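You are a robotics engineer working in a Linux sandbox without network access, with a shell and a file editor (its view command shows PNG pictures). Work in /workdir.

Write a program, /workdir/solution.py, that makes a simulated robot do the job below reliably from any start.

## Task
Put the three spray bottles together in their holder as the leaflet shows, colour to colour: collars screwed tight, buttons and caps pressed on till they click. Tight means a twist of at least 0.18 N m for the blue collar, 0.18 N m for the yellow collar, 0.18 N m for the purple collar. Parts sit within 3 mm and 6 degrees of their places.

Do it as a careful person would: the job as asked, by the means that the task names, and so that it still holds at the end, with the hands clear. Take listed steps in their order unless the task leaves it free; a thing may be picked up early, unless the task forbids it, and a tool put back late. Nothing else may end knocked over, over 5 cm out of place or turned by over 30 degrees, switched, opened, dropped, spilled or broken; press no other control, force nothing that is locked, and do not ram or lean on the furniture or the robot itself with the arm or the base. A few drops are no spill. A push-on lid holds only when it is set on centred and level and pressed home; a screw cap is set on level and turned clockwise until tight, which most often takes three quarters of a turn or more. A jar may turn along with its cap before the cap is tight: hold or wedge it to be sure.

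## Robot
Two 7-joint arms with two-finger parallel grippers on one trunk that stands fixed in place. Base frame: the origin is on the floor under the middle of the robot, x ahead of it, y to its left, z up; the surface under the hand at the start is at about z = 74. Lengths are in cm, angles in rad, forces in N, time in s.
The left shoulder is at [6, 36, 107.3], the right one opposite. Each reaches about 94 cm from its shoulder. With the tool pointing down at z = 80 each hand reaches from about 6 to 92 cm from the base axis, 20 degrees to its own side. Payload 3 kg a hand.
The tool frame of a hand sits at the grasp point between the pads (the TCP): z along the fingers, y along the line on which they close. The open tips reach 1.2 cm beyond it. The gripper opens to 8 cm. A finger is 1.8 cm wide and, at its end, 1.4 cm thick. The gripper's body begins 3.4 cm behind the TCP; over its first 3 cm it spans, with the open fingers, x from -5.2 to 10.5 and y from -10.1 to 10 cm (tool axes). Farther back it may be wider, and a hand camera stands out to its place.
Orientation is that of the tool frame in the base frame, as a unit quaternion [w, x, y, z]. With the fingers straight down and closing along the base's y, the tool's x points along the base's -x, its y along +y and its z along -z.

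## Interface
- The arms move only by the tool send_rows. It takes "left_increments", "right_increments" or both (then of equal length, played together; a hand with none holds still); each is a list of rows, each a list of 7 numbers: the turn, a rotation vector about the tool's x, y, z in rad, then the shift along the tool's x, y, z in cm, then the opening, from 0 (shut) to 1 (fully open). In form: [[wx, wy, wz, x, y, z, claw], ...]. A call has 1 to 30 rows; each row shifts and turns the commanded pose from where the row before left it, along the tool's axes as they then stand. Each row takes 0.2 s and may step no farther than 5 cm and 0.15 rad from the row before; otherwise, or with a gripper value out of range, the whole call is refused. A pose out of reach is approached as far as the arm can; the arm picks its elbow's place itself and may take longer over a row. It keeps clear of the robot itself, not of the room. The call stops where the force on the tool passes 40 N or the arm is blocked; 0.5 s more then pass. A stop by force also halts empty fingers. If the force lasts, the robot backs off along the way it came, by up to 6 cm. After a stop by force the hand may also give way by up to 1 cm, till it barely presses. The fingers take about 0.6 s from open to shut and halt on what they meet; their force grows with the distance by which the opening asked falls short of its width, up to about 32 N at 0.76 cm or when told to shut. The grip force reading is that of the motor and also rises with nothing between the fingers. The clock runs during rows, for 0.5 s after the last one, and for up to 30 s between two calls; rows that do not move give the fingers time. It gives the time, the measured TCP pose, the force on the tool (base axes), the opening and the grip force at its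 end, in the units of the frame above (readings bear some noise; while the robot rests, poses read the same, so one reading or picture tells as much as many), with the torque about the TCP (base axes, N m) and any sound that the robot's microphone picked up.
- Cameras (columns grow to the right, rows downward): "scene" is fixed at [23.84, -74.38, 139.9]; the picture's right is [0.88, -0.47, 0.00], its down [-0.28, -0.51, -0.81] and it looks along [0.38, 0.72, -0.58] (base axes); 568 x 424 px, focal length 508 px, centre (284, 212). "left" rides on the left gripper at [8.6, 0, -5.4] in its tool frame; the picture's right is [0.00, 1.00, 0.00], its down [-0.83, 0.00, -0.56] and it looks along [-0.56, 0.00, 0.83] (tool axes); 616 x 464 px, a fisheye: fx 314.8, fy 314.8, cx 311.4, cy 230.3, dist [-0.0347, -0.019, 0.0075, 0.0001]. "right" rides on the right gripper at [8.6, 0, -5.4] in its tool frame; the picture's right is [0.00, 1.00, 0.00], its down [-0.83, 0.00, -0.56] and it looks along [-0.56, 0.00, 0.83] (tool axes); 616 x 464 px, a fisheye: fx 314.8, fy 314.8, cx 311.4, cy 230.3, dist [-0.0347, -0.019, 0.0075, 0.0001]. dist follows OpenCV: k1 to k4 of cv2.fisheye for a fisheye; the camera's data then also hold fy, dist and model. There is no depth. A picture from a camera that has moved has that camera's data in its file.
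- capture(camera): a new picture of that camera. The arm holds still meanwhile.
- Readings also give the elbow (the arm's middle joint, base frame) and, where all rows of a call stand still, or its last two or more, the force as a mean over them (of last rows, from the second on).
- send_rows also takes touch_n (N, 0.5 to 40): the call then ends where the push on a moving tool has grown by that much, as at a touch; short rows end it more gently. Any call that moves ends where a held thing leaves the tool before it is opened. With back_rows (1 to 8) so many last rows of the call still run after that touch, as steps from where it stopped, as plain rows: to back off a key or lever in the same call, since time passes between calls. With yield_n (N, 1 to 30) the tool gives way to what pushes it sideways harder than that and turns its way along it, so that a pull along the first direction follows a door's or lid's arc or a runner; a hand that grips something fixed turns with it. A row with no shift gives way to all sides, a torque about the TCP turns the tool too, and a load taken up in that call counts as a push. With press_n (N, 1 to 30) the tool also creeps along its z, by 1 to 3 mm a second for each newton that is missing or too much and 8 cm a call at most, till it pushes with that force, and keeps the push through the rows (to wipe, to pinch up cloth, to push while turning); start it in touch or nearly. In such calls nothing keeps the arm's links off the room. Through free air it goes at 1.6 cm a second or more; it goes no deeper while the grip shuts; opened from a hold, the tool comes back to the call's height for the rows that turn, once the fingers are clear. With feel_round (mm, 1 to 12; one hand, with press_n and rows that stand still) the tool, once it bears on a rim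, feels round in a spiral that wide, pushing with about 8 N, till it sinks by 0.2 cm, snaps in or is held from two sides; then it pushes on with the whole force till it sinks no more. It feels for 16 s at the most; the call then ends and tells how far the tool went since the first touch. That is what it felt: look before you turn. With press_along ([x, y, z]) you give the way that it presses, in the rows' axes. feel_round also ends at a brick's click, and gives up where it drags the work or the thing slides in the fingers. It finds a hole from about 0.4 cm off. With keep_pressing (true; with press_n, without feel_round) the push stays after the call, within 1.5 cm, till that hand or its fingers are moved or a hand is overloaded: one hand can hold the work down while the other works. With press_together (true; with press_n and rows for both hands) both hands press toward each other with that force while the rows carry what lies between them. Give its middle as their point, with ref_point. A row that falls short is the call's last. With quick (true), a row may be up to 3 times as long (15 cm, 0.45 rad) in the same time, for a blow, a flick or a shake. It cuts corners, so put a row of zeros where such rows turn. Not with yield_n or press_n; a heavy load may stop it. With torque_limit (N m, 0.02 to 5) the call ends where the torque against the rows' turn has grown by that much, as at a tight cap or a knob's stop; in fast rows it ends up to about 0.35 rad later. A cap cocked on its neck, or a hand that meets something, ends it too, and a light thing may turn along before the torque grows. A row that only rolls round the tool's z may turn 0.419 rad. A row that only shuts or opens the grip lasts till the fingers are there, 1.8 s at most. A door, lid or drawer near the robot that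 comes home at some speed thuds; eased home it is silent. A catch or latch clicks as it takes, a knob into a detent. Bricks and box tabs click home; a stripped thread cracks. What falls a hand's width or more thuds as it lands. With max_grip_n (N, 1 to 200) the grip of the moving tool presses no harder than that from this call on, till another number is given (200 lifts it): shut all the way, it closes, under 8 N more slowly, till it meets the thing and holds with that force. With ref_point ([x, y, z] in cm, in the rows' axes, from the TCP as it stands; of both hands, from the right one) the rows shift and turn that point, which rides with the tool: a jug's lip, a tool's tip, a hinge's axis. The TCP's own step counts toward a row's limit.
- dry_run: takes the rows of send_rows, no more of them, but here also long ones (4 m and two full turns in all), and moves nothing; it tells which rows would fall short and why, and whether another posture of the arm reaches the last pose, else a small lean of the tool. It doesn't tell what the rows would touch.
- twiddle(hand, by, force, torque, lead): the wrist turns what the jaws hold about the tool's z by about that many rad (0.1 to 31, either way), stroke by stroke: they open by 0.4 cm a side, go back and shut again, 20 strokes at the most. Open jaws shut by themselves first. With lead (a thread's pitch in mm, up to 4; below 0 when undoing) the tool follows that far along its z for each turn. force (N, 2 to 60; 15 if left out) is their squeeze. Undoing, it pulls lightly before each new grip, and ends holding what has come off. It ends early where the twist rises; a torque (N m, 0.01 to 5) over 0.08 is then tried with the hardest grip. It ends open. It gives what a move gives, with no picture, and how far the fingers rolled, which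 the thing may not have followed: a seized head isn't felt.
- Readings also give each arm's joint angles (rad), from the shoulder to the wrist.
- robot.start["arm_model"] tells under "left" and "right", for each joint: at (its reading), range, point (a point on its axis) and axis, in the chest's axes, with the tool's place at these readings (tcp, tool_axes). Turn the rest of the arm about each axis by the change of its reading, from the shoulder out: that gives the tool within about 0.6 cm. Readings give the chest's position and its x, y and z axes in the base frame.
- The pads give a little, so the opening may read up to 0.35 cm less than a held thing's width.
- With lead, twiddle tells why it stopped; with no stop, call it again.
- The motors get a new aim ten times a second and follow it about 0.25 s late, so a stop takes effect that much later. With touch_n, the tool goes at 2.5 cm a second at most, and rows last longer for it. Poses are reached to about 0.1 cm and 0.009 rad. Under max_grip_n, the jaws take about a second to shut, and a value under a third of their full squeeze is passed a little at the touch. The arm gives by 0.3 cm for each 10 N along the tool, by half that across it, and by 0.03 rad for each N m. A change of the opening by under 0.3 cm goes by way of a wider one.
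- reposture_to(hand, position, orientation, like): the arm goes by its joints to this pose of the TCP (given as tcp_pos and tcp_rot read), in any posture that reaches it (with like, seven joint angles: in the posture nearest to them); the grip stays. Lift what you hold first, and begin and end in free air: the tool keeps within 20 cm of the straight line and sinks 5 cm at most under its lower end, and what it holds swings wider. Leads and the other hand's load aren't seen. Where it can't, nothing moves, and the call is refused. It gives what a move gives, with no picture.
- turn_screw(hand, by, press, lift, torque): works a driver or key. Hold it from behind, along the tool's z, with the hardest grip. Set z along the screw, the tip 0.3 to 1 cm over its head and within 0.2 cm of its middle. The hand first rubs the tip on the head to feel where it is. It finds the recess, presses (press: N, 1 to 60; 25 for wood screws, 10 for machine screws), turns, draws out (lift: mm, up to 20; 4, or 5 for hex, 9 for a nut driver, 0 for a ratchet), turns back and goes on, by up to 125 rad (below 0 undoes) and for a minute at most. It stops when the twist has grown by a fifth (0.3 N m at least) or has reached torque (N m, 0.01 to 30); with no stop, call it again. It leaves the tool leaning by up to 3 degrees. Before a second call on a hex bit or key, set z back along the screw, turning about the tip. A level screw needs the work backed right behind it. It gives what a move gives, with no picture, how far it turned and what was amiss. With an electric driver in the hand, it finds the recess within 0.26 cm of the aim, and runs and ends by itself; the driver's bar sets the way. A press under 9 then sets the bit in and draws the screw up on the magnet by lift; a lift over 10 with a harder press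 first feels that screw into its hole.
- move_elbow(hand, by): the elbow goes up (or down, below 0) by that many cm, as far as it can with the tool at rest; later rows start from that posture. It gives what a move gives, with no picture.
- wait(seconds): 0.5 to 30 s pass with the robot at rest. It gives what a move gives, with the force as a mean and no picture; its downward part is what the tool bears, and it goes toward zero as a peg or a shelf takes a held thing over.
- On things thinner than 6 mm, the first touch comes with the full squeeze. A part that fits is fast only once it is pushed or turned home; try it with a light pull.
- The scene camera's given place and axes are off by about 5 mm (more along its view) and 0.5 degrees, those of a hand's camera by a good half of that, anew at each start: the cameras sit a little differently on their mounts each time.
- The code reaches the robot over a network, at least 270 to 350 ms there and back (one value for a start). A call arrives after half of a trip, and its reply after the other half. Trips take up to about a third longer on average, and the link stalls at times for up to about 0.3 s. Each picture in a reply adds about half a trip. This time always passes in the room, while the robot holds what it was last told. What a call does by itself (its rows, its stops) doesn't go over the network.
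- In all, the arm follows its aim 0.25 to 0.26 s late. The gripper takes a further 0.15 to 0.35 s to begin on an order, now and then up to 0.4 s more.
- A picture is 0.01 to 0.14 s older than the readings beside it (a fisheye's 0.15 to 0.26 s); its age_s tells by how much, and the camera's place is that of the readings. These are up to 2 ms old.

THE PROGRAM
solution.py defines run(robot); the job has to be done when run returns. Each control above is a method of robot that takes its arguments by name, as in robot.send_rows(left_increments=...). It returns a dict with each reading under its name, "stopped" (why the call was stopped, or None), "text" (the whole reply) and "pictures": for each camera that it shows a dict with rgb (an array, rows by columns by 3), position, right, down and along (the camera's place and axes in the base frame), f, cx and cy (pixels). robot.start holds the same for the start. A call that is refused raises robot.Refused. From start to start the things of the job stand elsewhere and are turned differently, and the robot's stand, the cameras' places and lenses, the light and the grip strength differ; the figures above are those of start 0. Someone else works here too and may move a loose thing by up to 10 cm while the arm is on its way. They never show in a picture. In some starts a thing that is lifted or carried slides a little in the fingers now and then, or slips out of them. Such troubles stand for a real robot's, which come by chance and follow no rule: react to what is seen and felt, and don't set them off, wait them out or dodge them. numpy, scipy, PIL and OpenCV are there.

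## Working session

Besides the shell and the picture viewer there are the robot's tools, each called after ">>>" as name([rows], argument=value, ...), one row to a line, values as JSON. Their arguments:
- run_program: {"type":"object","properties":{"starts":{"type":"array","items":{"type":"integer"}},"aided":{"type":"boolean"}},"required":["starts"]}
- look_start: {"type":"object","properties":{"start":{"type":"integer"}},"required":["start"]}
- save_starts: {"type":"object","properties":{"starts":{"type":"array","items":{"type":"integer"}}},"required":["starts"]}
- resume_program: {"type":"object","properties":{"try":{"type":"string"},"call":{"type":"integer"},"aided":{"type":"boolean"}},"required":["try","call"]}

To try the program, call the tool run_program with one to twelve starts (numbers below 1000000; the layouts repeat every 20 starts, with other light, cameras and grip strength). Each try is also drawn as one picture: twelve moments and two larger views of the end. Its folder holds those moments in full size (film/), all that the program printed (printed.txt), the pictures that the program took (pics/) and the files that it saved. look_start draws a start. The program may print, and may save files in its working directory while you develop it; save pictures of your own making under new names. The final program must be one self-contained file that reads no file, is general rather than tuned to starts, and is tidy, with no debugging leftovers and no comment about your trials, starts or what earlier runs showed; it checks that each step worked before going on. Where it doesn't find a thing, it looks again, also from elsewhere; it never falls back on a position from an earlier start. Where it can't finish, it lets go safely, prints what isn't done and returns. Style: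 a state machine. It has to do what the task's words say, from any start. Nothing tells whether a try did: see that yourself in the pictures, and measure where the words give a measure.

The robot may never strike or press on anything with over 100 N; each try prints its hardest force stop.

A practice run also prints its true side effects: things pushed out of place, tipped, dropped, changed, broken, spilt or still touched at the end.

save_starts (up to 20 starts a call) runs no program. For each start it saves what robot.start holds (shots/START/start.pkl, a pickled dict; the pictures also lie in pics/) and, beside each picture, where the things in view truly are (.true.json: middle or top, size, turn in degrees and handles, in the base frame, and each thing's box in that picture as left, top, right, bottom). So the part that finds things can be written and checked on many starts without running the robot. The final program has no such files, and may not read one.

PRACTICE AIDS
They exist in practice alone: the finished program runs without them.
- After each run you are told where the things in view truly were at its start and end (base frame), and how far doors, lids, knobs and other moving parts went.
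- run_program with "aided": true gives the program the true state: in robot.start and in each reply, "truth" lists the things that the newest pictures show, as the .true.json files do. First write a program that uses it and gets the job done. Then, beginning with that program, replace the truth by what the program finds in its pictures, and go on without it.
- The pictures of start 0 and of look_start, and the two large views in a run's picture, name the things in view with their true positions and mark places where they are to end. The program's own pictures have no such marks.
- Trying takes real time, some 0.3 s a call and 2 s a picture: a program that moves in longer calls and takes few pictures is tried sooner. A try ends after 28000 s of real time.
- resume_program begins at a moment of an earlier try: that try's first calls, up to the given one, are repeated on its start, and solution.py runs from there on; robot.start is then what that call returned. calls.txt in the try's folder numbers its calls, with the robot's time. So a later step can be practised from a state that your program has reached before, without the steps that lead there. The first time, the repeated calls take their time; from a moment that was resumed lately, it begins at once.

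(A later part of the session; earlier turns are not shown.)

```bash
cd /workdir; cat dev/src/a_geometry.py
```

```text
"""Puts three spray bottles together in their holder, as the leaflet shows.

The hand cameras map the table and are calibrated on the holder. A state machine (class Job)
then takes the parts in the leaflet's order: bottles, pumps, collars, buttons, caps.
Lengths are in cm, angles in rad, forces in N, torques in N m.
"""
import itertools
import math
from collections import Counter
from dataclasses import dataclass, field, replace
from enum import Enum, auto
from functools import cached_property

import cv2
import numpy as np
from scipy import ndimage, optimize
from scipy.spatial.transform import Rotation

TABLE = 74.0
UP = np.array([0.0, 0.0, 1.0])
COLOURS = ("blue", "yellow", "purple")


# ---------------------------------------------------------------- geometry

def turned(vector):
    return Rotation.from_rotvec(vector).as_matrix()


def spun(angle):
    cos, sin = math.cos(angle), math.sin(angle)
    return np.array([[cos, -sin, 0.0], [sin, cos, 0.0], [0.0, 0.0, 1.0]])


def heading(rot):
    return math.atan2(rot[1, 0], rot[0, 0])


def wrapped(angle, period=2 * math.pi):
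    return (angle + period / 2) % period - period / 2


def unit(vectors):
    return vectors / (np.linalg.norm(vectors, axis=-1, keepdims=True) + 1e-12)


def lattice(*axes):
    return np.stack(np.meshgrid(*axes, indexing="ij"), axis=-1)


def spread(reach, step):
    count = int(round(reach / step))
    return step * np.arange(-count, count + 1)


def line(start, end, count):
    """Points along a straight edge, each followed by the edge's direction."""
    start, end = np.array(start, float), np.array(end, float)
    points = start + np.linspace(0.1, 0.9, count)[:, None] * (end - start)
    return np.hstack([points, np.tile(unit(end - start), (count, 1))])


def circle(radius, height):
    """Points along a level circle, each followed by the circle's direction."""
    angles = np.linspace(0, 2 * math.pi, max(12, int(24 * radius)), endpoint=False)
    cos, sin, one = np.cos(angles), np.sin(angles), np.ones_like(angles)
    return np.column_stack([radius * cos, radius * sin, height * one, -sin, cos, 0 * one])


def grazing(eye, radius):
    """The two bearings at which an upright cylinder is grazed by the sight from eye."""
    half = math.acos(min(1.0, radius / max(math.hypot(eye[0], eye[1]), 1e-6)))
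    return [math.atan2(eye[1], eye[0]) + sign * half for sign in (-1, 1)]


def placed(edges, pos, rot):
    return np.hstack([edges[:, :3] @ rot.T + pos, edges[:, 3:] @ rot.T])


@dataclass(eq=False)
class Box:
    """A box whose edges along its own z may be rounded."""
    centre: np.ndarray
    rot: np.ndarray
    half: np.ndarray
    rounding: float = 0.0

    @staticmethod
    def spanning(x, y, z, rounding=0.0):
        limits = np.array([x, y, z], float)
        return Box(limits.mean(1), np.eye(3), np.ptp(limits, axis=1) / 2, rounding)

    @cached_property
    def extent(self):
        return np.abs(self.rot) @ self.half

    def placed(self, pos, rot):
        return Box(pos + rot @ self.centre, rot @ self.rot, self.half, self.rounding)

    def gap(self, points):
        """Distance of the points from the box, below zero inside it."""
        beyond = np.abs((points - self.centre) @ self.rot) - self.half
        x, y, z = beyond[..., 0] + self.rounding, beyond[..., 1] + self.rounding, beyond[..., 2]
        side = np.hypot(x.clip(0), y.clip(0)) + np.maximum(x, y).clip(None, 0) - self.rounding
        return np.hypot(side.clip(0), z.clip(0)) + np.maximum(side, z).clip(None, 0)

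    def covers(self, eye, points):
        origin = (eye - self.centre) @ self.rot
        rays = (points - eye) @ self.rot + 1e-9
        one, other = (-self.half - origin) / rays, (self.half - origin) / rays
        enter, leave = np.minimum(one, other).max(-1), np.maximum(one, other).min(-1)
        return (enter < leave) & (enter < 0.995) & (leave > 0)

    def skin(self, step):
        """Points all over the surface."""
        grid = lattice(*[np.linspace(-h, h, int(2 * h / step) + 2) for h in self.half])
        points = grid[(np.abs(grid) > self.half - 1e-6).any(-1)]
        core = np.clip(points[:, :2], self.rounding - self.half[:2], self.half[:2] - self.rounding)
        corner = points[:, :2] - core
        length = np.linalg.norm(corner, axis=1, keepdims=True) + 1e-9
        points[:, :2] = core + corner * np.minimum(1, self.rounding / length)
        return points @ self.rot.T + self.centre


# ---------------------------------------------------------------- the things of the job

@dataclass(frozen=True)
class Shape:
    """A part standing upright; heights count from the face that it rests on."""
    tiers: tuple        # stacked cylinders: radius, bottom, top
    rims: tuple         # circles that show as edges: radius, height
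    width: float        # between the fingers
    grip: float         # height of the grasp point
    seat: float         # height above the pocket's floor when it is home
    entry: float        # how much higher it is when it first reaches round or into what takes it
    snug: float         # how much higher it is when the fit gets close
    thread: float = 0.0  # how much higher it rests before it is screwed down
    lying_tilt: float = math.pi / 2

    @property
    def bottom(self):
        return min(tier[1] for tier in self.tiers)

    @property
    def top(self):
        return max(tier[2] for tier in self.tiers)

    @property
    def radius(self):
        return max(tier[0] for tier in self.tiers)


SHAPES = {
    "bottle": Shape(((2.06, 0, 6.6), (1.13, 6.6, 9.24)), ((1.125, 9.24), (0.695, 9.24)),
                    width=4.2, grip=6.2, seat=0.0, entry=2.4, snug=2.4),
    "pump": Shape(((0.2, -8.2, -2.4), (0.57, -2.0, 0), (1.15, 0, 0.2), (0.64, 0.2, 1.72),
                   (0.24, 1.72, 2.55)), ((1.14, 0.2), (0.58, 1.8), (0.19, 2.58)),
                  width=1.26, grip=1.6, seat=9.2, entry=8.2, snug=2.4, lying_tilt=1.455),
    "collar": Shape(((1.76, 0, 1.6), (1.11, 1.6, 2.27)),
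                    ((1.75, 0.06), (1.25, 0), (1.715, 1.68), (1.12, 2.27), (0.7, 2.27)),
                    width=3.45, grip=1.5, seat=8.0, entry=3.75, snug=1.7, thread=0.6),
    "button": Shape(((0.75, 0, 1.45),), ((0.755, 0), (0.735, 1.455)),
                    width=1.47, grip=1.4, seat=11.03, entry=0.8, snug=0.8),
    "cap": Shape(((1.54, 0, 3.6),), ((1.55, 0), (1.46, 3.67)),
                 width=3.1, grip=2.6, seat=9.7, entry=2.8, snug=0.7),
}
BOTTLE_CORNER, BOTTLE_HEEL = 0.58, 0.28
LABEL_FACE, LABEL_HALF, LABEL_BOTTOM, LABEL_TOP = 2.11, 1.41, 3.53, 6.17


@dataclass(eq=False)
class Part:
    kind: str
    colour: str
    pos: np.ndarray
    rot: np.ndarray = field(default_factory=lambda: np.eye(3))

    def __str__(self):
        return self.kind if self.colour == "white" else f"{self.colour} {self.kind}"

    @property
    def name(self):
        return self.kind, self.colour

    @property
    def shape(self):
        return SHAPES[self.kind]

    @property
    def tilt(self):
        return math.acos(min(1.0, max(-1.0, self.rot[2, 2])))

    @property
    def lying(self):
        return abs(self.rot[2, 2]) < 0.985

    @property
    def middle(self):
        return self.at((self.shape.top + max(0.0, self.shape.bottom)) / 2)

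    @property
    def lowest(self):
        return min(self.at(height)[2] - radius * math.sin(self.tilt)
                   for radius, *ends in self.shape.tiers for height in ends)

    def at(self, height):
        return self.pos + height * self.rot[:, 2]

    def is_at(self, other):
        return np.linalg.norm(self.middle - other.middle) < 1.3

    def posed(self, rot):
        """The part in another orientation, with its middle where it is."""
        turned_part = replace(self, rot=rot)
        return replace(turned_part, pos=self.pos + self.middle - turned_part.middle)

    def boxes(self):
        return [Box.spanning((-r, r), (-r, r), (bottom, top), BOTTLE_CORNER if r > 2 else r)
                .placed(self.pos, self.rot) for r, bottom, top in self.shape.tiers]

    def covers(self, eye, points, margin=0.06):
        start, ray = (points - self.pos) @ self.rot, (eye - points) @ self.rot + 1e-9
        nearest = -(start * ray)[..., :2].sum(-1) / (ray * ray)[..., :2].sum(-1)
        hidden = np.zeros(points.shape[:-1], bool)
        for radius, bottom, top in self.shape.tiers:
            one = (bottom - margin - start[..., 2]) / ray[..., 2]
            other = (top + margin - start[..., 2]) / ray[..., 2]
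            enter, leave = np.minimum(one, other).clip(0), np.maximum(one, other).clip(None, 1)
            closest = start + np.clip(nearest, enter, leave)[..., None] * ray
            inside = np.hypot(closest[..., 0], closest[..., 1]) < radius + margin
            hidden |= (enter < leave) & inside
        if self.kind == "bottle" and margin > 0:
            hidden |= self.boxes()[0].covers(eye, points)
        return hidden

    def outline(self, eye):
        """The edges that the part shows to an eye."""
        local = (eye - self.pos) @ self.rot
        edges = [circle(*rim) for rim in self.shape.rims]
        if self.kind == "bottle":
            edges += self._flat_sides(local)
        else:
            for radius, bottom, top in self.shape.tiers:
                for bearing in grazing(local, radius) if top - bottom > 0.5 else ():
                    x, y = radius * math.cos(bearing), radius * math.sin(bearing)
                    edges.append(line((x, y, bottom), (x, y, top), 3 + int(2 * (top - bottom))))
        edges = placed(np.vstack(edges), self.pos, self.rot)
        return edges[~self.covers(eye, edges[:, :3], -0.03)]

    def _flat_sides(self, eye):
        face = self.shape.radius
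        core = face - BOTTLE_CORNER
        label = [(LABEL_FACE, y * LABEL_HALF, z)
                 for y, z in ((-1, LABEL_BOTTOM), (1, LABEL_BOTTOM), (1, LABEL_TOP), (-1, LABEL_TOP))]
        edges = []
        for quarter in range(4):
            rot = spun(quarter * math.pi / 2)
            local, side = eye @ rot, []
            if local[0] - face > 0.2 * np.linalg.norm(local):
                side += [line(label[i - 1], label[i], 6) for i in range(4)]
                side.append(line((face, -core, BOTTLE_HEEL), (face, core, BOTTLE_HEEL), 6))
            for bearing in grazing(local - core, BOTTLE_CORNER):
                if bearing % (2 * math.pi) < math.pi / 2:
                    x, y = core + BOTTLE_CORNER * np.array([math.cos(bearing), math.sin(bearing)])
                    side.append(line((x, y, 0), (x, y, LABEL_BOTTOM), 8))
            edges += [placed(edge, 0.0, rot) for edge in side]
        return edges


@dataclass(eq=False)
class Holder:
    """Its origin is the middle of its top; x points away from the coloured strips."""
    pos: np.ndarray
    rot: np.ndarray
    HEIGHT, FLOOR, POCKET, STRIP = 3.19, 0.8, 2.17, (-3.6, -2.5, 3.0)
    SPACING = {"blue": 8.5, "yellow": 0.0, "purple": -8.5}

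    def pocket(self, colour):
        return self.pos + self.rot @ [0, self.SPACING[colour], self.FLOOR - self.HEIGHT]

    def boxes(self):
        return [Box.spanning((-3.75, 3.75), (-13, 13), (-self.HEIGHT, 0)).placed(self.pos, self.rot),
                Box.spanning((-1.2, 1.2), (-15.2, 15.2), (-self.HEIGHT, 0.5 - self.HEIGHT))
                .placed(self.pos, self.rot)]

    def covers(self, eye, points):
        return self.boxes()[0].covers(eye, points)

    def outline(self, eye):
        half, (front, back, end), edges = self.POCKET, self.STRIP, []
        for y in self.SPACING.values():
            rim = [(-half, y - half, 0), (half, y - half, 0), (half, y + half, 0), (-half, y + half, 0)]
            edges += [line(rim[i - 1], rim[i], 8) for i in range(4)]
            edges.append(line((back, y - end, 0), (back, y + end, 0), 10))
            edges += [line((front, y + s * end, 0), (back, y + s * end, 0), 3) for s in (-1, 1)]
        return placed(np.vstack(edges), self.pos, self.rot)


@dataclass(eq=False)
class Stand:
    """The pumps' stand; its origin is the middle of its top, its slots lie along y."""
    pos: np.ndarray
    rot: np.ndarray
    HEIGHT, SLOTS = 9.7, (-5.5, 0.0, 5.5)

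    def boxes(self):
        return [Box.spanning((-w, w), (-9.1, 9.1), (-self.HEIGHT, top)).placed(self.pos, self.rot)
                for w, top in ((2.85, 0), (4.1, 1.2 - self.HEIGHT))]

    def covers(self, eye, points):
        return self.boxes()[0].covers(eye, points)


@dataclass(eq=False)
class Leaflet:
    """Its origin is the middle of the edge that it stands on; it leans back along x."""
    pos: np.ndarray
    rot: np.ndarray
    HALF, LENGTH, LEAN = 21.0, 30.5, 0.5

    def boxes(self):
        sheet = Box.spanning((0, 14), (-self.HALF - 0.5, self.HALF + 0.5), (0, self.LENGTH))
        foot = Box.spanning((0, 18), (-self.HALF - 0.5, self.HALF + 0.5), (0, 0.5))
        return [sheet.placed(self.pos, self.rot @ turned([0, self.LEAN, 0])), foot.placed(self.pos, self.rot)]

    def covers(self, eye, points):
        return self.boxes()[0].covers(eye, points)


def carried(part, pos, rot):
    """A part given in a frame, seen from outside that frame."""
    return replace(part, pos=pos + rot @ part.pos, rot=rot @ part.rot)


def within(part, pos, rot):
    """A part as seen from a frame."""
    return replace(part, pos=rot.T @ (part.pos - pos), rot=rot.T @ part.rot)


def boxes_of(things):
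    return [box for thing in things for box in thing.boxes()]


def finger_boxes(opening):
    """The fingers in the tool frame."""
    half = opening / 2
    return [Box.spanning((-x, x), (sign * half, sign * (half + thick)), z) for sign in (-1, 1)
            for x, thick, z in ((0.9, 1.4, (-0.6, 1.2)), (1.1, 2.6, (-3.4, -0.6)))]


TABLE_TOP = Box.spanning((0, 150), (-150, 150), (TABLE - 20, TABLE))
PALM = [Box.spanning((-2.2, 2.2), (-10.2, 10.2), (-10.5, -3.4), 1.2),
        Box.spanning((-3.2, 3.2), (-5.0, 5.0), (-10.5, -4.0), 1.5)]
MOUNTS = [Box.spanning((-5.2, 0.0), (-2.0, 2.0), (-8.5, -4.3)),
          Box(np.array([8.75, 0.0, -5.6]), turned([0, -0.594, 0]), np.array([1.3, 1.5, 1.25])),
          Box.spanning((2.5, 8.0), (-0.8, 0.8), (-10.0, -5.5)),
          Box.spanning((-4.6, 4.6), (-4.6, 4.6), (-25.0, -10.0), 4.6),
          Box.spanning((-4.2, 4.2), (-9.2, 9.2), (-15.5, -10.5), 1.0)]
```

```bash
cd /workdir; head -c 29000 dev/src/b_vision.py
```

```text
# ---------------------------------------------------------------- pictures

class Camera:
    """A hand's camera: its stated seat on the tool, and what calibration adds to that."""

    def __init__(self, picture, tool_pos, tool_rot):
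        self.seat_rot = tool_rot.T @ self.axes(picture)
        self.seat_pos = tool_rot.T @ (np.array(picture["position"]) - tool_pos)
        self.correction = np.zeros(6)
        self.table_tint = np.zeros(3)

    @staticmethod
    def axes(picture):
        left, _, right = np.linalg.svd([picture[key] for key in ("right", "down", "along")])
        return (left @ right).T

    def learn_table(self, views):
        """The commonest tint on the table's plane is the table's; colours are judged against it."""
        points = lattice(np.arange(30.0, 70), np.arange(-40.0, 40), [TABLE]).reshape(-1, 3)
        tints = np.vstack([view.pick(view.tint, points[view.sees(points)]) for view in views])
        counts, *bins = np.histogram2d(*tints[:, :2].T, bins=200, range=[(-1, 1)] * 2)
        peak = np.unravel_index(ndimage.gaussian_filter(counts, 2).argmax(), counts.shape)
        near = np.hypot(*(tints[:, :2] - [bins[0][peak[0]], bins[1][peak[1]]]).T) < 0.05
        self.table_tint = np.median(tints[near], axis=0)


class View:
    """One picture of a hand's camera."""
    LABELS = ("other", "table", "white", "wood") + COLOURS

    def __init__(self, picture, camera, opening):
        self.camera, self.rgb = camera, np.asarray(picture["rgb"])
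        self.focal, self.lens = picture["f"], picture["dist"]
        self.middle = np.array([picture["cx"], picture["cy"]])
        self.stated_eye, self.stated_axes = np.array(picture["position"]), Camera.axes(picture)
        self.tool_rot = self.stated_axes @ camera.seat_rot.T
        self.tool_pos = self.stated_eye - self.tool_rot @ camera.seat_pos
        self.hand = [replace(box, half=box.half + 0.1).placed(self.tool_pos, self.tool_rot)
                     for box in finger_boxes(opening) + PALM]

    @property
    def eye(self):
        return self.stated_eye + self.stated_axes @ self.camera.correction[:3]

    @property
    def axes(self):
        return self.stated_axes @ turned(self.camera.correction[3:])

    def project(self, points):
        local = (points - self.eye) @ self.axes
        off_axis = np.hypot(local[..., 0], local[..., 1]) + 1e-12
        angle = np.arctan2(off_axis, local[..., 2])
        bent = angle * np.polyval([*self.lens[::-1], 1.0], np.minimum(angle * angle, 2.0))
        return self.middle + (self.focal * bent / off_axis)[..., None] * local[..., :2]

    def sees(self, points, blockers=()):
        spots = self.project(points)
        seen = ((spots > 6) & (spots < np.array(self.rgb.shape[1::-1]) - 7)).all(-1)
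        seen &= np.linalg.norm(spots - self.middle, axis=-1) < 0.96 * self.focal
        eye = self.eye
        for blocker in [*self.hand, *blockers]:
            seen[seen] = ~blocker.covers(eye, points[seen])
        return seen

    def pick(self, image, points):
        column, row = np.moveaxis(np.rint(self.project(points)).astype(int), -1, 0)
        return image[row.clip(0, image.shape[0] - 1), column.clip(0, image.shape[1] - 1)]

    @cached_property
    def smooth(self):
        return cv2.GaussianBlur(self.rgb.astype(np.float32), (0, 0), 0.6)

    @cached_property
    def tint(self):
        """Logarithms of red over green, blue over green, and green."""
        red, green, blue = np.moveaxis(np.log(cv2.GaussianBlur(self.smooth, (0, 0), 0.6) + 4), -1, 0)
        return np.dstack([red - green, blue - green, green])

    @cached_property
    def labels(self):
        red, blue, light = np.moveaxis(self.tint - self.camera.table_tint, -1, 0)
        strength = np.hypot(red - 0.09, blue - 0.09)
        hue = np.degrees(np.arctan2(blue - 0.09, red - 0.09))
        tests = [np.hypot(red, 0.6 * blue) < 0.045,
                 (strength < 0.13) & (red > 0.03) & (light > -0.8),
                 (strength > 0.16) & (hue > -67) & (hue < -35),
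                 (strength > 0.12) & (hue > 100),
                 (strength > 0.22) & (hue > -100) & (hue <= -67),
                 (strength > 0.12) & (hue > 45) & (hue <= 100)]
        return np.select(tests, range(1, len(self.LABELS))).astype(np.uint8)

    def shows(self, points, label):
        return self.pick(self.labels, points) == self.LABELS.index(label)

    def patches(self, colour):
        return ndimage.binary_fill_holes(self.labels == self.LABELS.index(colour))

    @cached_property
    def faintest(self):
        """The least contrast that counts as an edge; it is lower in the shade."""
        return np.minimum(3.0, 1.0 + 0.022 * cv2.GaussianBlur(self.smooth.mean(2), (0, 0), 2.0))

    @cached_property
    def grain(self):
        """The way that edges run at each pixel, as a doubled angle that saturates with contrast."""
        image = cv2.GaussianBlur(self.smooth, (0, 0), 0.8)
        across, down = (cv2.Sobel(image, -1, dx, 1 - dx, scale=0.125) for dx in (1, 0))
        xx, yy, xy = (across * across).sum(2), (down * down).sum(2), (across * down).sum(2)
        doubled = np.dstack([xx - yy, 2 * xy]) / (xx + yy + self.faintest ** 2)[..., None]
        return cv2.GaussianBlur(doubled, (0, 0), 0.8)

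    def normals(self, edges):
        along = unit(self.project(edges[:, :3] + 0.01 * edges[:, 3:]) - self.project(edges[:, :3]))
        return np.column_stack([-along[:, 1], along[:, 0]])

    def agreement(self, edges, shifts):
        """How well the picture's edges run along the given ones, for each shift of these."""
        x, y = self.normals(edges).T
        grain = self.pick(self.grain, edges[None, :, :3] + shifts[:, None])
        return (grain[..., 0] * (x * x - y * y) + grain[..., 1] * 2 * x * y).sum(1)

    def misses(self, edges, reach):
        """How many pixels beside each given edge point the picture has an edge (nan: none)."""
        normals, steps = self.normals(edges), np.arange(-reach - 1, reach + 1.1, 0.5)
        paths = self.project(edges[:, :3])[:, None] + steps[None, :, None] * normals[:, None]
        along = (normals[:, ::-1] * [1, -1])[:, None]
        profile = sum(cv2.remap(self.smooth, (paths + k * along).astype(np.float32), None,
                                cv2.INTER_CUBIC, borderMode=cv2.BORDER_REPLICATE) for k in (-1, 0, 1))
        slope = np.linalg.norm(profile[:, 2:] - profile[:, :-2], axis=2) / 3
        before, here, after, steps = slope[:, :-2], slope[:, 1:-1], slope[:, 2:], steps[2:-2]
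        peaks = here * (here >= np.maximum(before, after)) * np.exp(-0.5 * (steps / reach) ** 2)
        best = np.arange(len(edges)), peaks.argmax(1)
        bend = np.minimum(before[best] - 2 * here[best] + after[best], -1e-6)
        clear = peaks[best] > self.pick(self.faintest, edges[:, :3])
        return np.where(clear, steps[best[1]] + (before[best] - after[best]) / bend / 4, np.nan)

    def slopes(self, edges):
        """Pixels that each edge point moves across its edge for a shift of 1 cm along each axis."""
        points, normals = edges[:, :3], self.normals(edges)
        moved = self.project(points[None] + 0.01 * np.eye(3)[:, None]) - self.project(points)
        return 100 * (moved * normals).sum(-1).T

    def edges_of(self, things, blockers=()):
        """The edges of things that this picture should show."""
        edges = [thing.outline(self.eye) for thing in things]
        return np.vstack([own[self.sees(own[:, :3], [*blockers, *(t for t in things if t is not thing)])]
                          for thing, own in zip(things, edges)])


# ---------------------------------------------------------------- fitting models to pictures

def robust_step(slopes, misses, drift, leeway):
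    """The least-squares step that discounts stray edges and keeps drift within its leeway."""
    found = np.isfinite(misses)
    slopes, misses = slopes[found], misses[found]
    stiffness, step = 1 / np.maximum(leeway, 1e-5) ** 2, np.zeros(len(drift))
    for width in (3.0, 1.5, 0.8, 0.5, 0.5):
        weighted = slopes.T / (1 + ((misses - slopes @ step) / width) ** 2)
        step = np.linalg.solve(weighted @ slopes + np.diag(stiffness), weighted @ misses - stiffness * drift)
    return step


def moved(things, motion):
    """Things shifted, and turned about the first one's origin, as one body."""
    pivot, rot = things[0].pos, turned(motion[3:])
    return [replace(t, pos=pivot + motion[:3] + rot @ (t.pos - pivot), rot=rot @ t.rot) for t in things]


def fit(views, things, leeway, blockers=(), axes=np.eye(3), drift=None):
    """Moves things as one body onto the pictures' edges.

    leeway holds the expected error along and about the given axes. Returns the moved things and
    the share of their edge points that the pictures bear out.
    """
    drift = np.zeros(6) if drift is None else drift
    for reach in (3.5, 2.5, 2.0, 2.0):
        slopes, misses = [], []
        for view in views:
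            edges = view.edges_of(things, blockers)
            if len(edges):
                slope = view.slopes(edges)
                slopes.append(np.hstack([slope @ axes, np.cross(edges[:, :3] - things[0].pos, slope) @ axes]))
                misses.append(view.misses(edges, reach))
        if sum(map(len, misses)) < 12:
            return things, 0.0
        slopes, misses = np.vstack(slopes), np.concatenate(misses)
        step = robust_step(slopes, misses, drift, np.array(leeway))
        things, drift = moved(things, np.r_[axes @ step[:3], axes @ step[3:]]), drift + step
    return things, float(np.mean(np.abs(misses - slopes @ step) < 1.0))


def best_shift(views, things, shifts, blockers=()):
    """The shift at which things agree best with the pictures' edges, and that agreement."""
    total, count = np.zeros(len(shifts)), 0
    for view in views:
        edges = view.edges_of(things, blockers)
        if len(edges):
            total, count = total + view.agreement(edges, shifts), count + len(edges)
    return shifts[total.argmax()], total.max() / max(count, 12)


def locate(views, guesses, reach, blockers=(), spin=0.0):
    """Searches round each guess (a list of things) on its level, and fits the best one there."""
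    step = 2.0 * min(np.linalg.norm(view.eye - guesses[0][0].pos) / view.focal for view in views)
    shifts = lattice(spread(reach, step), spread(reach, step), [0.0]).reshape(-1, 3)
    trials = [(*best_shift(views, guess, shifts, blockers), guess) for guess in guesses]
    shift, _, guess = max(trials, key=lambda trial: trial[1])
    return fit(views, moved(guess, np.r_[shift, 0, 0, 0]), (0.3, 0.3, 0, 0, 0, spin), blockers)


def locate_held(view, part, blockers):
    """Fits a part between the fingers; also tells whether it has slid or swung there."""
    axes = view.tool_rot
    (still,), support = fit([view], [part], (0.04, 0.03, 0.02, 0.004, 0.004, 0.01), blockers, axes)
    shift, _ = best_shift([view], [part], np.outer(np.arange(-0.4, 2.0, 0.03), -UP), blockers)
    (slid,), better = fit([view], [replace(part, pos=part.pos + shift)], (0.02, 0.02, 0.1, 0.004, 0.004, 0.01), blockers)
    if abs(slid.pos[2] - part.pos[2]) > 0.15 and better > max(support + 0.03, 0.6):
        return slid, True
    if support > 0.6:
        return still, False
    shifts = lattice(spread(0.9, 0.06), [0.0], 0.6 + spread(1.2, 0.06)).reshape(-1, 3) @ axes.T
    trials = []
    for angle in spread(0.6, 0.06):
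        rot = turned(angle * axes[:, 1])
        swung = replace(part, pos=view.tool_pos + rot @ (part.pos - view.tool_pos), rot=rot @ part.rot)
        shift, agreement = best_shift([view], [swung], shifts, blockers)
        trials.append((agreement, replace(swung, pos=swung.pos + shift)))
    fits = [fit([view], [guess], (0.2, 0.03, 0.2, 0.004, 0.06, 0.01), blockers, axes)
            for _, guess in sorted(trials, key=lambda trial: -trial[0])[:4]]
    (swung,), better = max(fits, key=lambda found: found[1])
    return (swung, True) if better > max(support + 0.2, 0.6) else (still, False)


def calibrate(camera, views, holder):
    """Finds the camera's true seat and the holder's place from pictures of the holder.

    Returns the holder and the share of its edge points that the pictures bear out.
    """
    leeway, drift = np.array([0.4, 0.4, 0.6, 0.01, 0.01, 0.01, 2.0, 2.0, 0.1]), np.zeros(9)
    drift[:6] = camera.correction
    sightings = []
    for view in views:
        rough, _ = locate([view], [moved([holder], np.r_[0, 0, 0, turn * UP]) for turn in spread(0.04, 0.02)],
                          1.2, spin=0.1)
        (exact,), support = fit([view], rough, (0.5, 0.5, 0.8, 0.01, 0.01, 0.03))
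        if support > 0.5 and len(view.edges_of([exact])) > 70:
            sightings.append((view, exact))
    if len(sightings) < 2:
        return holder, 0.0
    for round_ in range(6):
        slopes, misses = [], []
        for view, exact in sightings:
            seen = view.sees(exact.outline(view.eye)[:, :3])
            edges = holder.outline(view.eye)[seen]
            if round_ == 0:
                offsets = view.project(exact.outline(view.eye)[seen, :3]) - view.project(edges[:, :3])
                misses.append((offsets * view.normals(edges)).sum(1))
            else:
                misses.append(view.misses(edges, 2.0))
            slope, points = view.slopes(edges), edges[:, :3]
            slopes.append(np.hstack([-slope @ view.axes, -np.cross(points - view.eye, slope) @ view.axes,
                                     slope[:, :2], np.cross(points - holder.pos, slope)[:, 2:]]))
        slopes, misses = np.vstack(slopes), np.concatenate(misses)
        step = robust_step(slopes, misses, drift, leeway)
        drift += step
        camera.correction = drift[:6].copy()
        holder, = moved([holder], np.r_[step[6:8], 0, 0, 0, step[8]])
    return holder, float(np.mean(np.abs(misses - slopes @ step) < 1.0))


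# ---------------------------------------------------------------- finding things by colour

FOUND = 0.6
CELL = 0.5
WORKSPACE = lattice(np.arange(15, 105, CELL), np.arange(-70, 70, CELL), [0.0])[:, :, 0]


def share(views, points, label, blockers=()):
    """For each point, the share of the pictures that see it in which it has the label's colour."""
    shown = np.array([view.shows(points, label) for view in views])
    some, shares = shown.any(0), np.zeros(points.shape[:-1])
    seen = np.array([view.sees(points[some], blockers) for view in views])
    shares[some] = (seen & shown[:, some]).sum(0) / np.maximum(seen.sum(0), 1)
    return shares


def best_pattern(maps, anchors, angles):
    """The pose at which patterns of points best match their maps of the workspace.

    maps pairs each map with its pattern; the weakest match counts. Returns x, y, angle, score.
    """
    best = (0.0, 0.0, 0.0, 0.0)
    places = WORKSPACE[anchors][:, :2]
    for angle in angles if len(places) else ():
        scores = []
        for image, pattern in maps:
            points = places[:, None] + np.array(pattern, float) @ spun(angle)[:2, :2].T
            cells = np.moveaxis((points - WORKSPACE[0, 0, :2]) / CELL, -1, 0)
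            scores.append(ndimage.map_coordinates(image, cells, order=1).mean(1))
        scores = np.prod(scores, axis=0) ** (1 / len(maps))
        if scores.max() > best[3]:
            best = (*places[scores.argmax()], angle, scores.max())
    return best


def find_holder(views):
    top = WORKSPACE + (TABLE + Holder.HEIGHT) * UP
    strip = np.mean(Holder.STRIP[:2])
    maps = [(share(views, top, colour), [(0, y + along) for along in spread(2.6, 0.65)])
            for colour, y in Holder.SPACING.items()]
    wood = [(x - strip, y) for x in (-1.5, 0, 1.5, 3) for y in (-12, -5.5, -4.2, -3, 3, 4.2, 5.5, 12)]
    maps.append((share(views, top, "wood"), wood))
    x, y, angle, score = best_pattern(maps, maps[1][0] > 0.3, spread(math.pi, 0.035))
    pos = np.array([x, y, TABLE + Holder.HEIGHT]) - spun(angle) @ [strip, 0, 0]
    return Holder(pos, spun(angle)) if score > 0.4 else None


def find_stand(views, count):
    """Finds the stand by its wooden top and the white pumps in it, of which there are at least count."""
    top = WORKSPACE + (TABLE + Stand.HEIGHT) * UP
    wood = share(views, top, "wood")
    board = [(x, y) for x in (-2.1, 2.1) for y in spread(8.2, 2.05)]
    board += [(x, y) for x in (-1, 0, 1) for y in (-8.2, -2.75, 2.75, 8.2)]
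    pumps = [(x, slot + y) for slot in Stand.SLOTS for x, y in itertools.product((-0.5, 0, 0.5), repeat=2)]
    maps = [(wood ** 2, board), (share(views, top + 0.3 * UP, "white"), pumps)]
    anchors = ndimage.uniform_filter(wood, 9) > 0.4
    x, y, angle, score = best_pattern(maps, anchors, spread(math.pi / 2, 0.035))
    return Stand(np.array([x, y, TABLE + Stand.HEIGHT]), spun(angle)) if score > 0.3 * math.sqrt(count) else None


def bare_table(views):
    """The cells of the workspace where some picture shows the table itself."""
    cells = WORKSPACE + TABLE * UP
    return ndimage.binary_opening(share(views, cells, "table") > 0.15, np.ones((2, 2)))


def find_leaflet(views, bare):
    along = spread(Leaflet.HALF - 1, 2.0)
    front = [(x, y) for x in (-0.6, -1.5) for y in along]
    beside = [(x, y * (Leaflet.HALF + gap)) for x in (1, 3, 5) for y in (-1, 1) for gap in (0.6, 1.5)]
    sheet = [(x, y) for x in (0.6, 1.5, 5) for y in along]
    paper = share(views, WORKSPACE + TABLE * UP, "white")
    free = bare.astype(float)
    maps = [(free, front), (free, beside), (1 - free, sheet), (np.sqrt(paper), sheet)]
    anchors = ndimage.binary_dilation(bare) & (ndimage.maximum_filter(paper, 5) > 0.5)
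    anchors &= ndimage.binary_dilation(~bare)
    x, y, angle, score = best_pattern(maps, anchors, spread(0.7, 0.025))
    return Leaflet(np.array([x, y, TABLE]), spun(angle)) if score > 0.6 else None


def colour_spots(views, kind, colour, cells, blockers):
    """Free places on the table where a part may stand, judged by colour alone, likeliest first."""
    shape = SHAPES[kind]
    core = cells + (TABLE + (0.85 if kind in ("bottle", "button") else 0.5) * shape.top) * UP
    blur = 0.35 * min(shape.radius, 1.5) / CELL
    inner = ndimage.gaussian_filter(share(views, core, colour, blockers), blur)
    score = inner - 0.8 * ndimage.gaussian_filter(inner, 1.5 * shape.radius / CELL)
    peaks = (score == ndimage.maximum_filter(score, 3)) & (score > 0.08)
    spots = (cells + TABLE * UP)[peaks][np.argsort(-score[peaks])]
    for box in boxes_of(blockers):
        spots = spots[box.gap(spots + 0.3 * UP) > 0.3]
    around = share(views, spots[:, None] + circle(shape.radius + 1.0, 0)[:, :3], "table")
    return spots[(around > 0).mean(1) > 0.35]


def colour_match(views, part, blockers):
    """The share of the part's inside that shows in its colour."""
    radius, bottom, top = part.shape.tiers[{"bottle": 1, "pump": 3}.get(part.kind, 0)]
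    heights = (0.0, 0.5) if part.kind == "bottle" else (0.4, 0.9)
    inside = np.vstack([circle(0.6 * radius, bottom + k * (top - bottom))[:, :3] for k in heights])
    points = inside @ part.rot.T + part.pos
    seen = [view.sees(points, blockers) for view in views]
    hits = sum((mask & view.shows(points, part.colour)).sum() for view, mask in zip(views, seen))
    return hits / np.sum(seen) if np.sum(seen) > 0.6 * len(points) else 0.0


def nearest_views(views, part, blockers):
    views = [view for view in views if view.sees(part.at(0.7 * part.shape.top)[None], blockers)[0]]
    return sorted(views, key=lambda view: np.linalg.norm(view.eye - part.pos))[:5]


def spins_of(part, angles):
    """The part turned about the vertical through its middle."""
    return [[part.posed(spun(angle) @ part.rot)] for angle in angles]


def credit(views, part, blockers):
    """How far a fit can be trusted, by the part's colour and by how large it shows."""
    pixels = sum(2 * part.shape.radius * view.focal / np.linalg.norm(view.eye - part.pos) for view in views)
    return min(1.0, colour_match(views, part, blockers) / 0.6) * min(1.0, pixels / 20)


def sight_part(views, guess, reach, blockers):
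    """Looks for a part near a guess. Returns it with a score between 0 and 1."""
    views = nearest_views(views, guess, blockers)
    if not views:
        return guess, 0.0
    angles = spread(math.pi / 4, math.pi / 20)[1:] if guess.kind == "bottle" else (0.0,)
    (part,), support = locate(views, spins_of(guess, angles), reach, blockers, 0.1 * (len(angles) > 1))
    return part, support * credit(views, part, blockers)


def resight(view, part, blockers):
    """A known part as a close picture shows it; None if it has gone, and unchanged if it is hidden."""
    if len(view.edges_of([part], blockers)) < 0.4 * len(part.outline(view.eye)):
        return part
    angles = spread(0.2, 0.1) if part.kind == "bottle" or part.lying else (0.0,)
    (seen,), support = locate([view], spins_of(part, angles), 1.0, blockers, 0.1 * (len(angles) > 1))
    return seen if support + 0.25 * colour_match([view], seen, blockers) > 0.68 else None


def sight_seated(views, seat, stack, blockers):
    """Looks for a part on its seat or right above it. Returns it with a score between 0 and 1."""
    views = nearest_views(views, seat, blockers)
    if not views:
        return seat, 0.0
    guesses = [[replace(seat, pos=seat.pos + rise * UP)] for rise in np.arange(0, seat.shape.snug + 0.3, 0.1)]
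    found, _ = locate(views, guesses, 0.15, blockers + stack)
    (part,), support = fit(views, found, (0.1, 0.1, 0.1, 0.02, 0.02, 0), blockers + stack)
    return part, support * credit(views, part, blockers)


def find_parts(views, kind, colour, blockers, cells=WORKSPACE):
    """The upright parts of a kind and colour on the table, each with its score, best first."""
    spots = colour_spots(views, kind, colour, cells, blockers)[:10 if colour == "white" else 4]
    found = [sight_part(views, Part(kind, colour, pos), 1.5 if kind == "bottle" else 1.0, blockers)
             for pos in spots]
    found.sort(key=lambda item: -item[1])
    return [(part, score) for i, (part, score) in enumerate(found)
            if all(np.linalg.norm(part.pos - other.pos) > part.shape.radius for other, _ in found[:i])]


# ---------------------------------------------------------------- finding a part that has fallen

def colour_clouds(views, model, centre, reach, things):
    """Places round a point that show a part's colour from all sides, likeliest first."""
    heights = np.arange(TABLE + 0.7, TABLE + (15 if model.kind == "pump" else 8.5), CELL)
    points = lattice(centre[0] + spread(reach, CELL), centre[1] + spread(reach, CELL), heights)
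    shown = np.array([view.pick(view.patches(model.colour), points) for view in views])
    some = shown.sum(0) > 1
    spots, votes, doubts = points[some], 0, 0
    alike = [thing for thing in things if isinstance(thing, Leaflet) or getattr(thing, "colour", "") == model.colour]
    for view, hit in zip(views, shown[:, some]):
        seen = view.sees(spots, things)
        behind = view.eye + (spots - view.eye) * (view.eye[2] - TABLE) / (view.eye[2] - spots[:, 2:])
        votes, doubts = votes + (seen & hit & view.sees(behind, alike)), doubts + (seen & ~hit)
    cloud = np.zeros(some.shape)
    cloud[some] = np.clip(votes - 1 - 2 * doubts, 0, 2) / 2
    size = model.shape.width / 2 / CELL
    score = ndimage.gaussian_filter(cloud, 0.5 * size) - ndimage.gaussian_filter(cloud, 1.5 * size)
    peaks = (score == ndimage.maximum_filter(score, 3 + 2 * int(size))) & (score > 0.04)
    spots = points[peaks]
    spots = spots[np.argsort(-score[peaks] / (15 + np.linalg.norm(spots - centre, axis=1)))]
    for box in boxes_of(things):
        spots = spots[box.gap(spots) > 0.2]
    return spots


def shrink_into(views, maps, part, blockers, freedom):
    """Moves a part till it shows inside the patches of its colour; also tells how far it still sticks out.

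    maps hold each pixel's distance from those patches; freedom marks the shifts and turns allowed.
    """
    skin = np.vstack([box.skin(max(0.7, 0.6 * part.shape.radius)) for box in Part(*part.name, np.zeros(3)).boxes()])
    scale = np.diag([1.0] * 3 + [1 / part.shape.top] * 3)[:, np.flatnonzero(freedom)]
    for _ in range(2):
        arms = skin @ part.rot.T + part.pos - part.middle
        seen = [view.sees(part.middle + arms, blockers) for view in views]

        def excess(amounts):
            motion = scale @ amounts
            points = part.middle + motion[:3] + arms @ turned(motion[3:]).T
            beside = [ndimage.map_coordinates(image, view.project(points[mask]).T[::-1], order=1, mode="nearest")
                      * np.linalg.norm(view.eye - part.middle) / view.focal for view, image, mask in zip(views, maps, seen)]
            return np.concatenate([*beside, 3 * (TABLE - 0.1 - points[:, 2]).clip(0), 0.03 * amounts])

        result = optimize.least_squares(excess, np.full(scale.shape[1], 0.1), loss="soft_l1", f_scale=0.1, ftol=0.01)
        motion = scale @ result.x
        part = replace(part, pos=part.pos + motion[:3]).posed(turned(motion[3:]) @ part.rot)
    return part, np.abs(result.fun).mean()


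def resting_poses(model, spot, things):
    """A part upright, upside down and lying in several ways, on whatever is under a spot."""
    tops = [box.centre[2] + box.extent[2] for box in boxes_of(things) if box.gap(np.r_[spot[:2], box.centre[2]]) < 0.3]
    levels = {TABLE, max([TABLE] + [top for top in tops if top < spot[2]])}
    rots = [spun(angle) @ turned([0, model.shape.lying_tilt, 0]) for angle in np.arange(8) * math.pi / 4]
    if model.kind != "pump":
        rots += [spun(angle) * [1, up, up] for angle in (0, math.pi / 4)[:1 + (model.kind == "bottle")] for up in (1, -1)]
    parts = [replace(model, pos=model.pos + spot - model.middle).posed(rot) for rot in rots]
    return [replace(part, pos=part.pos + (level - part.lowest) * UP) for part in parts for level in levels]


def likeliest(trials, count):
    """Of parts with their errors, the best ones that differ in axis or height."""
    parts = [part for part, _ in sorted(trials, key=lambda trial: trial[1])]
    return [part for i, part in enumerate(parts)
            if all(part.rot[:, 2] @ other.rot[:, 2] < 0.98 or abs(part.pos[2] - other.pos[2]) > 0.3
                   for other in parts[:i])][:count]


def plausibility(views, part, blockers):
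    """Lowers the score of a fit that shows little, lies inside another thing or lacks the colour."""
    shown = sum(len(view.edges_of([part], blockers)) / (1 + len(part.outline(view.eye))) for view in views)
    apart = all(box.gap(part.middle) > 0.35 * min(part.shape.width, part.shape.top) for box in boxes_of(blockers) + [TABLE_TOP])
    return apart * min(1.0, shown / 1.5) * credit(views, part, blockers)


def pin_down(views, maps, model, spot, blockers):
    """The pose of a part at a spot, with its score: at rest on something level, or else propped up."""
    trials = [shrink_into(views, maps, part, blockers, (1, 1, 0, 0, 0, 1)) for part in resting_poses(model, spot, blockers)]
    lying = likeliest([trial for trial in trials if trial[0].lying], 4)
    fits = []
    for part in lying + likeliest([trial for trial in trials if not trial[0].lying], 4):
        step = 0.2 / (part.shape.top - part.shape.bottom)
        angles = spread(0.3, step) if part.lying or part.kind == "bottle" else (0.0,)
        fits.append(locate(views, spins_of(part, angles), 0.6, blockers, 0.1 * (len(angles) > 1)))
    starts = [replace(part, pos=part.pos + spot - part.middle) for part in lying]
    for part in likeliest([shrink_into(views, maps, start, blockers, [1] * 6) for start in starts], 2):
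        found, support = fit(views, [part], (0.3, 0.3, 0.3, 0.15, 0.15, 0.15), blockers)
        fits.append((found, support - 0.1))
    return max(((part, support * plausibility(views, part, blockers)) for (part,), support in fits), key=lambda item: item[1])


def hollowness(view, part, height, blockers):
    """How unevenly an end face of a part is lit, and how squarely the picture shows it."""
    radius, outward = part.shape.radius, part.rot[:, 2] * (1 if height else -1)
    face = np.vstack([circle(k * radius, height)[:, :3] for k in (0.1, 0.4, 0.7)]) @ part.rot.T + part.pos
    squareness = unit(view.eye - part.at(height)) @ outward
    if squareness < 0.35 or not view.sees(face, blockers).all():
        return 0.0, 0.0
    dark, bright = np.percentile(view.pick(view.smooth.mean(2), face), (8, 85))
    return 1 - dark / bright, squareness


def right_way_round(views, part, blockers):
    """A cap or a button has much the same outline both ways round; its open end is the one with shade in it."""
    if part.kind not in ("cap", "button"):
        return part
    ends = [(sign, *hollowness(view, part, height, blockers))
            for view in views for sign, height in ((1, 0.0), (-1, part.shape.top))]
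    agrees = sum(sign * weight * (hollow - 0.17) for sign, hollow, weight in ends) >= 0
    return part if agrees else part.posed(part.rot * [1, -1,
```

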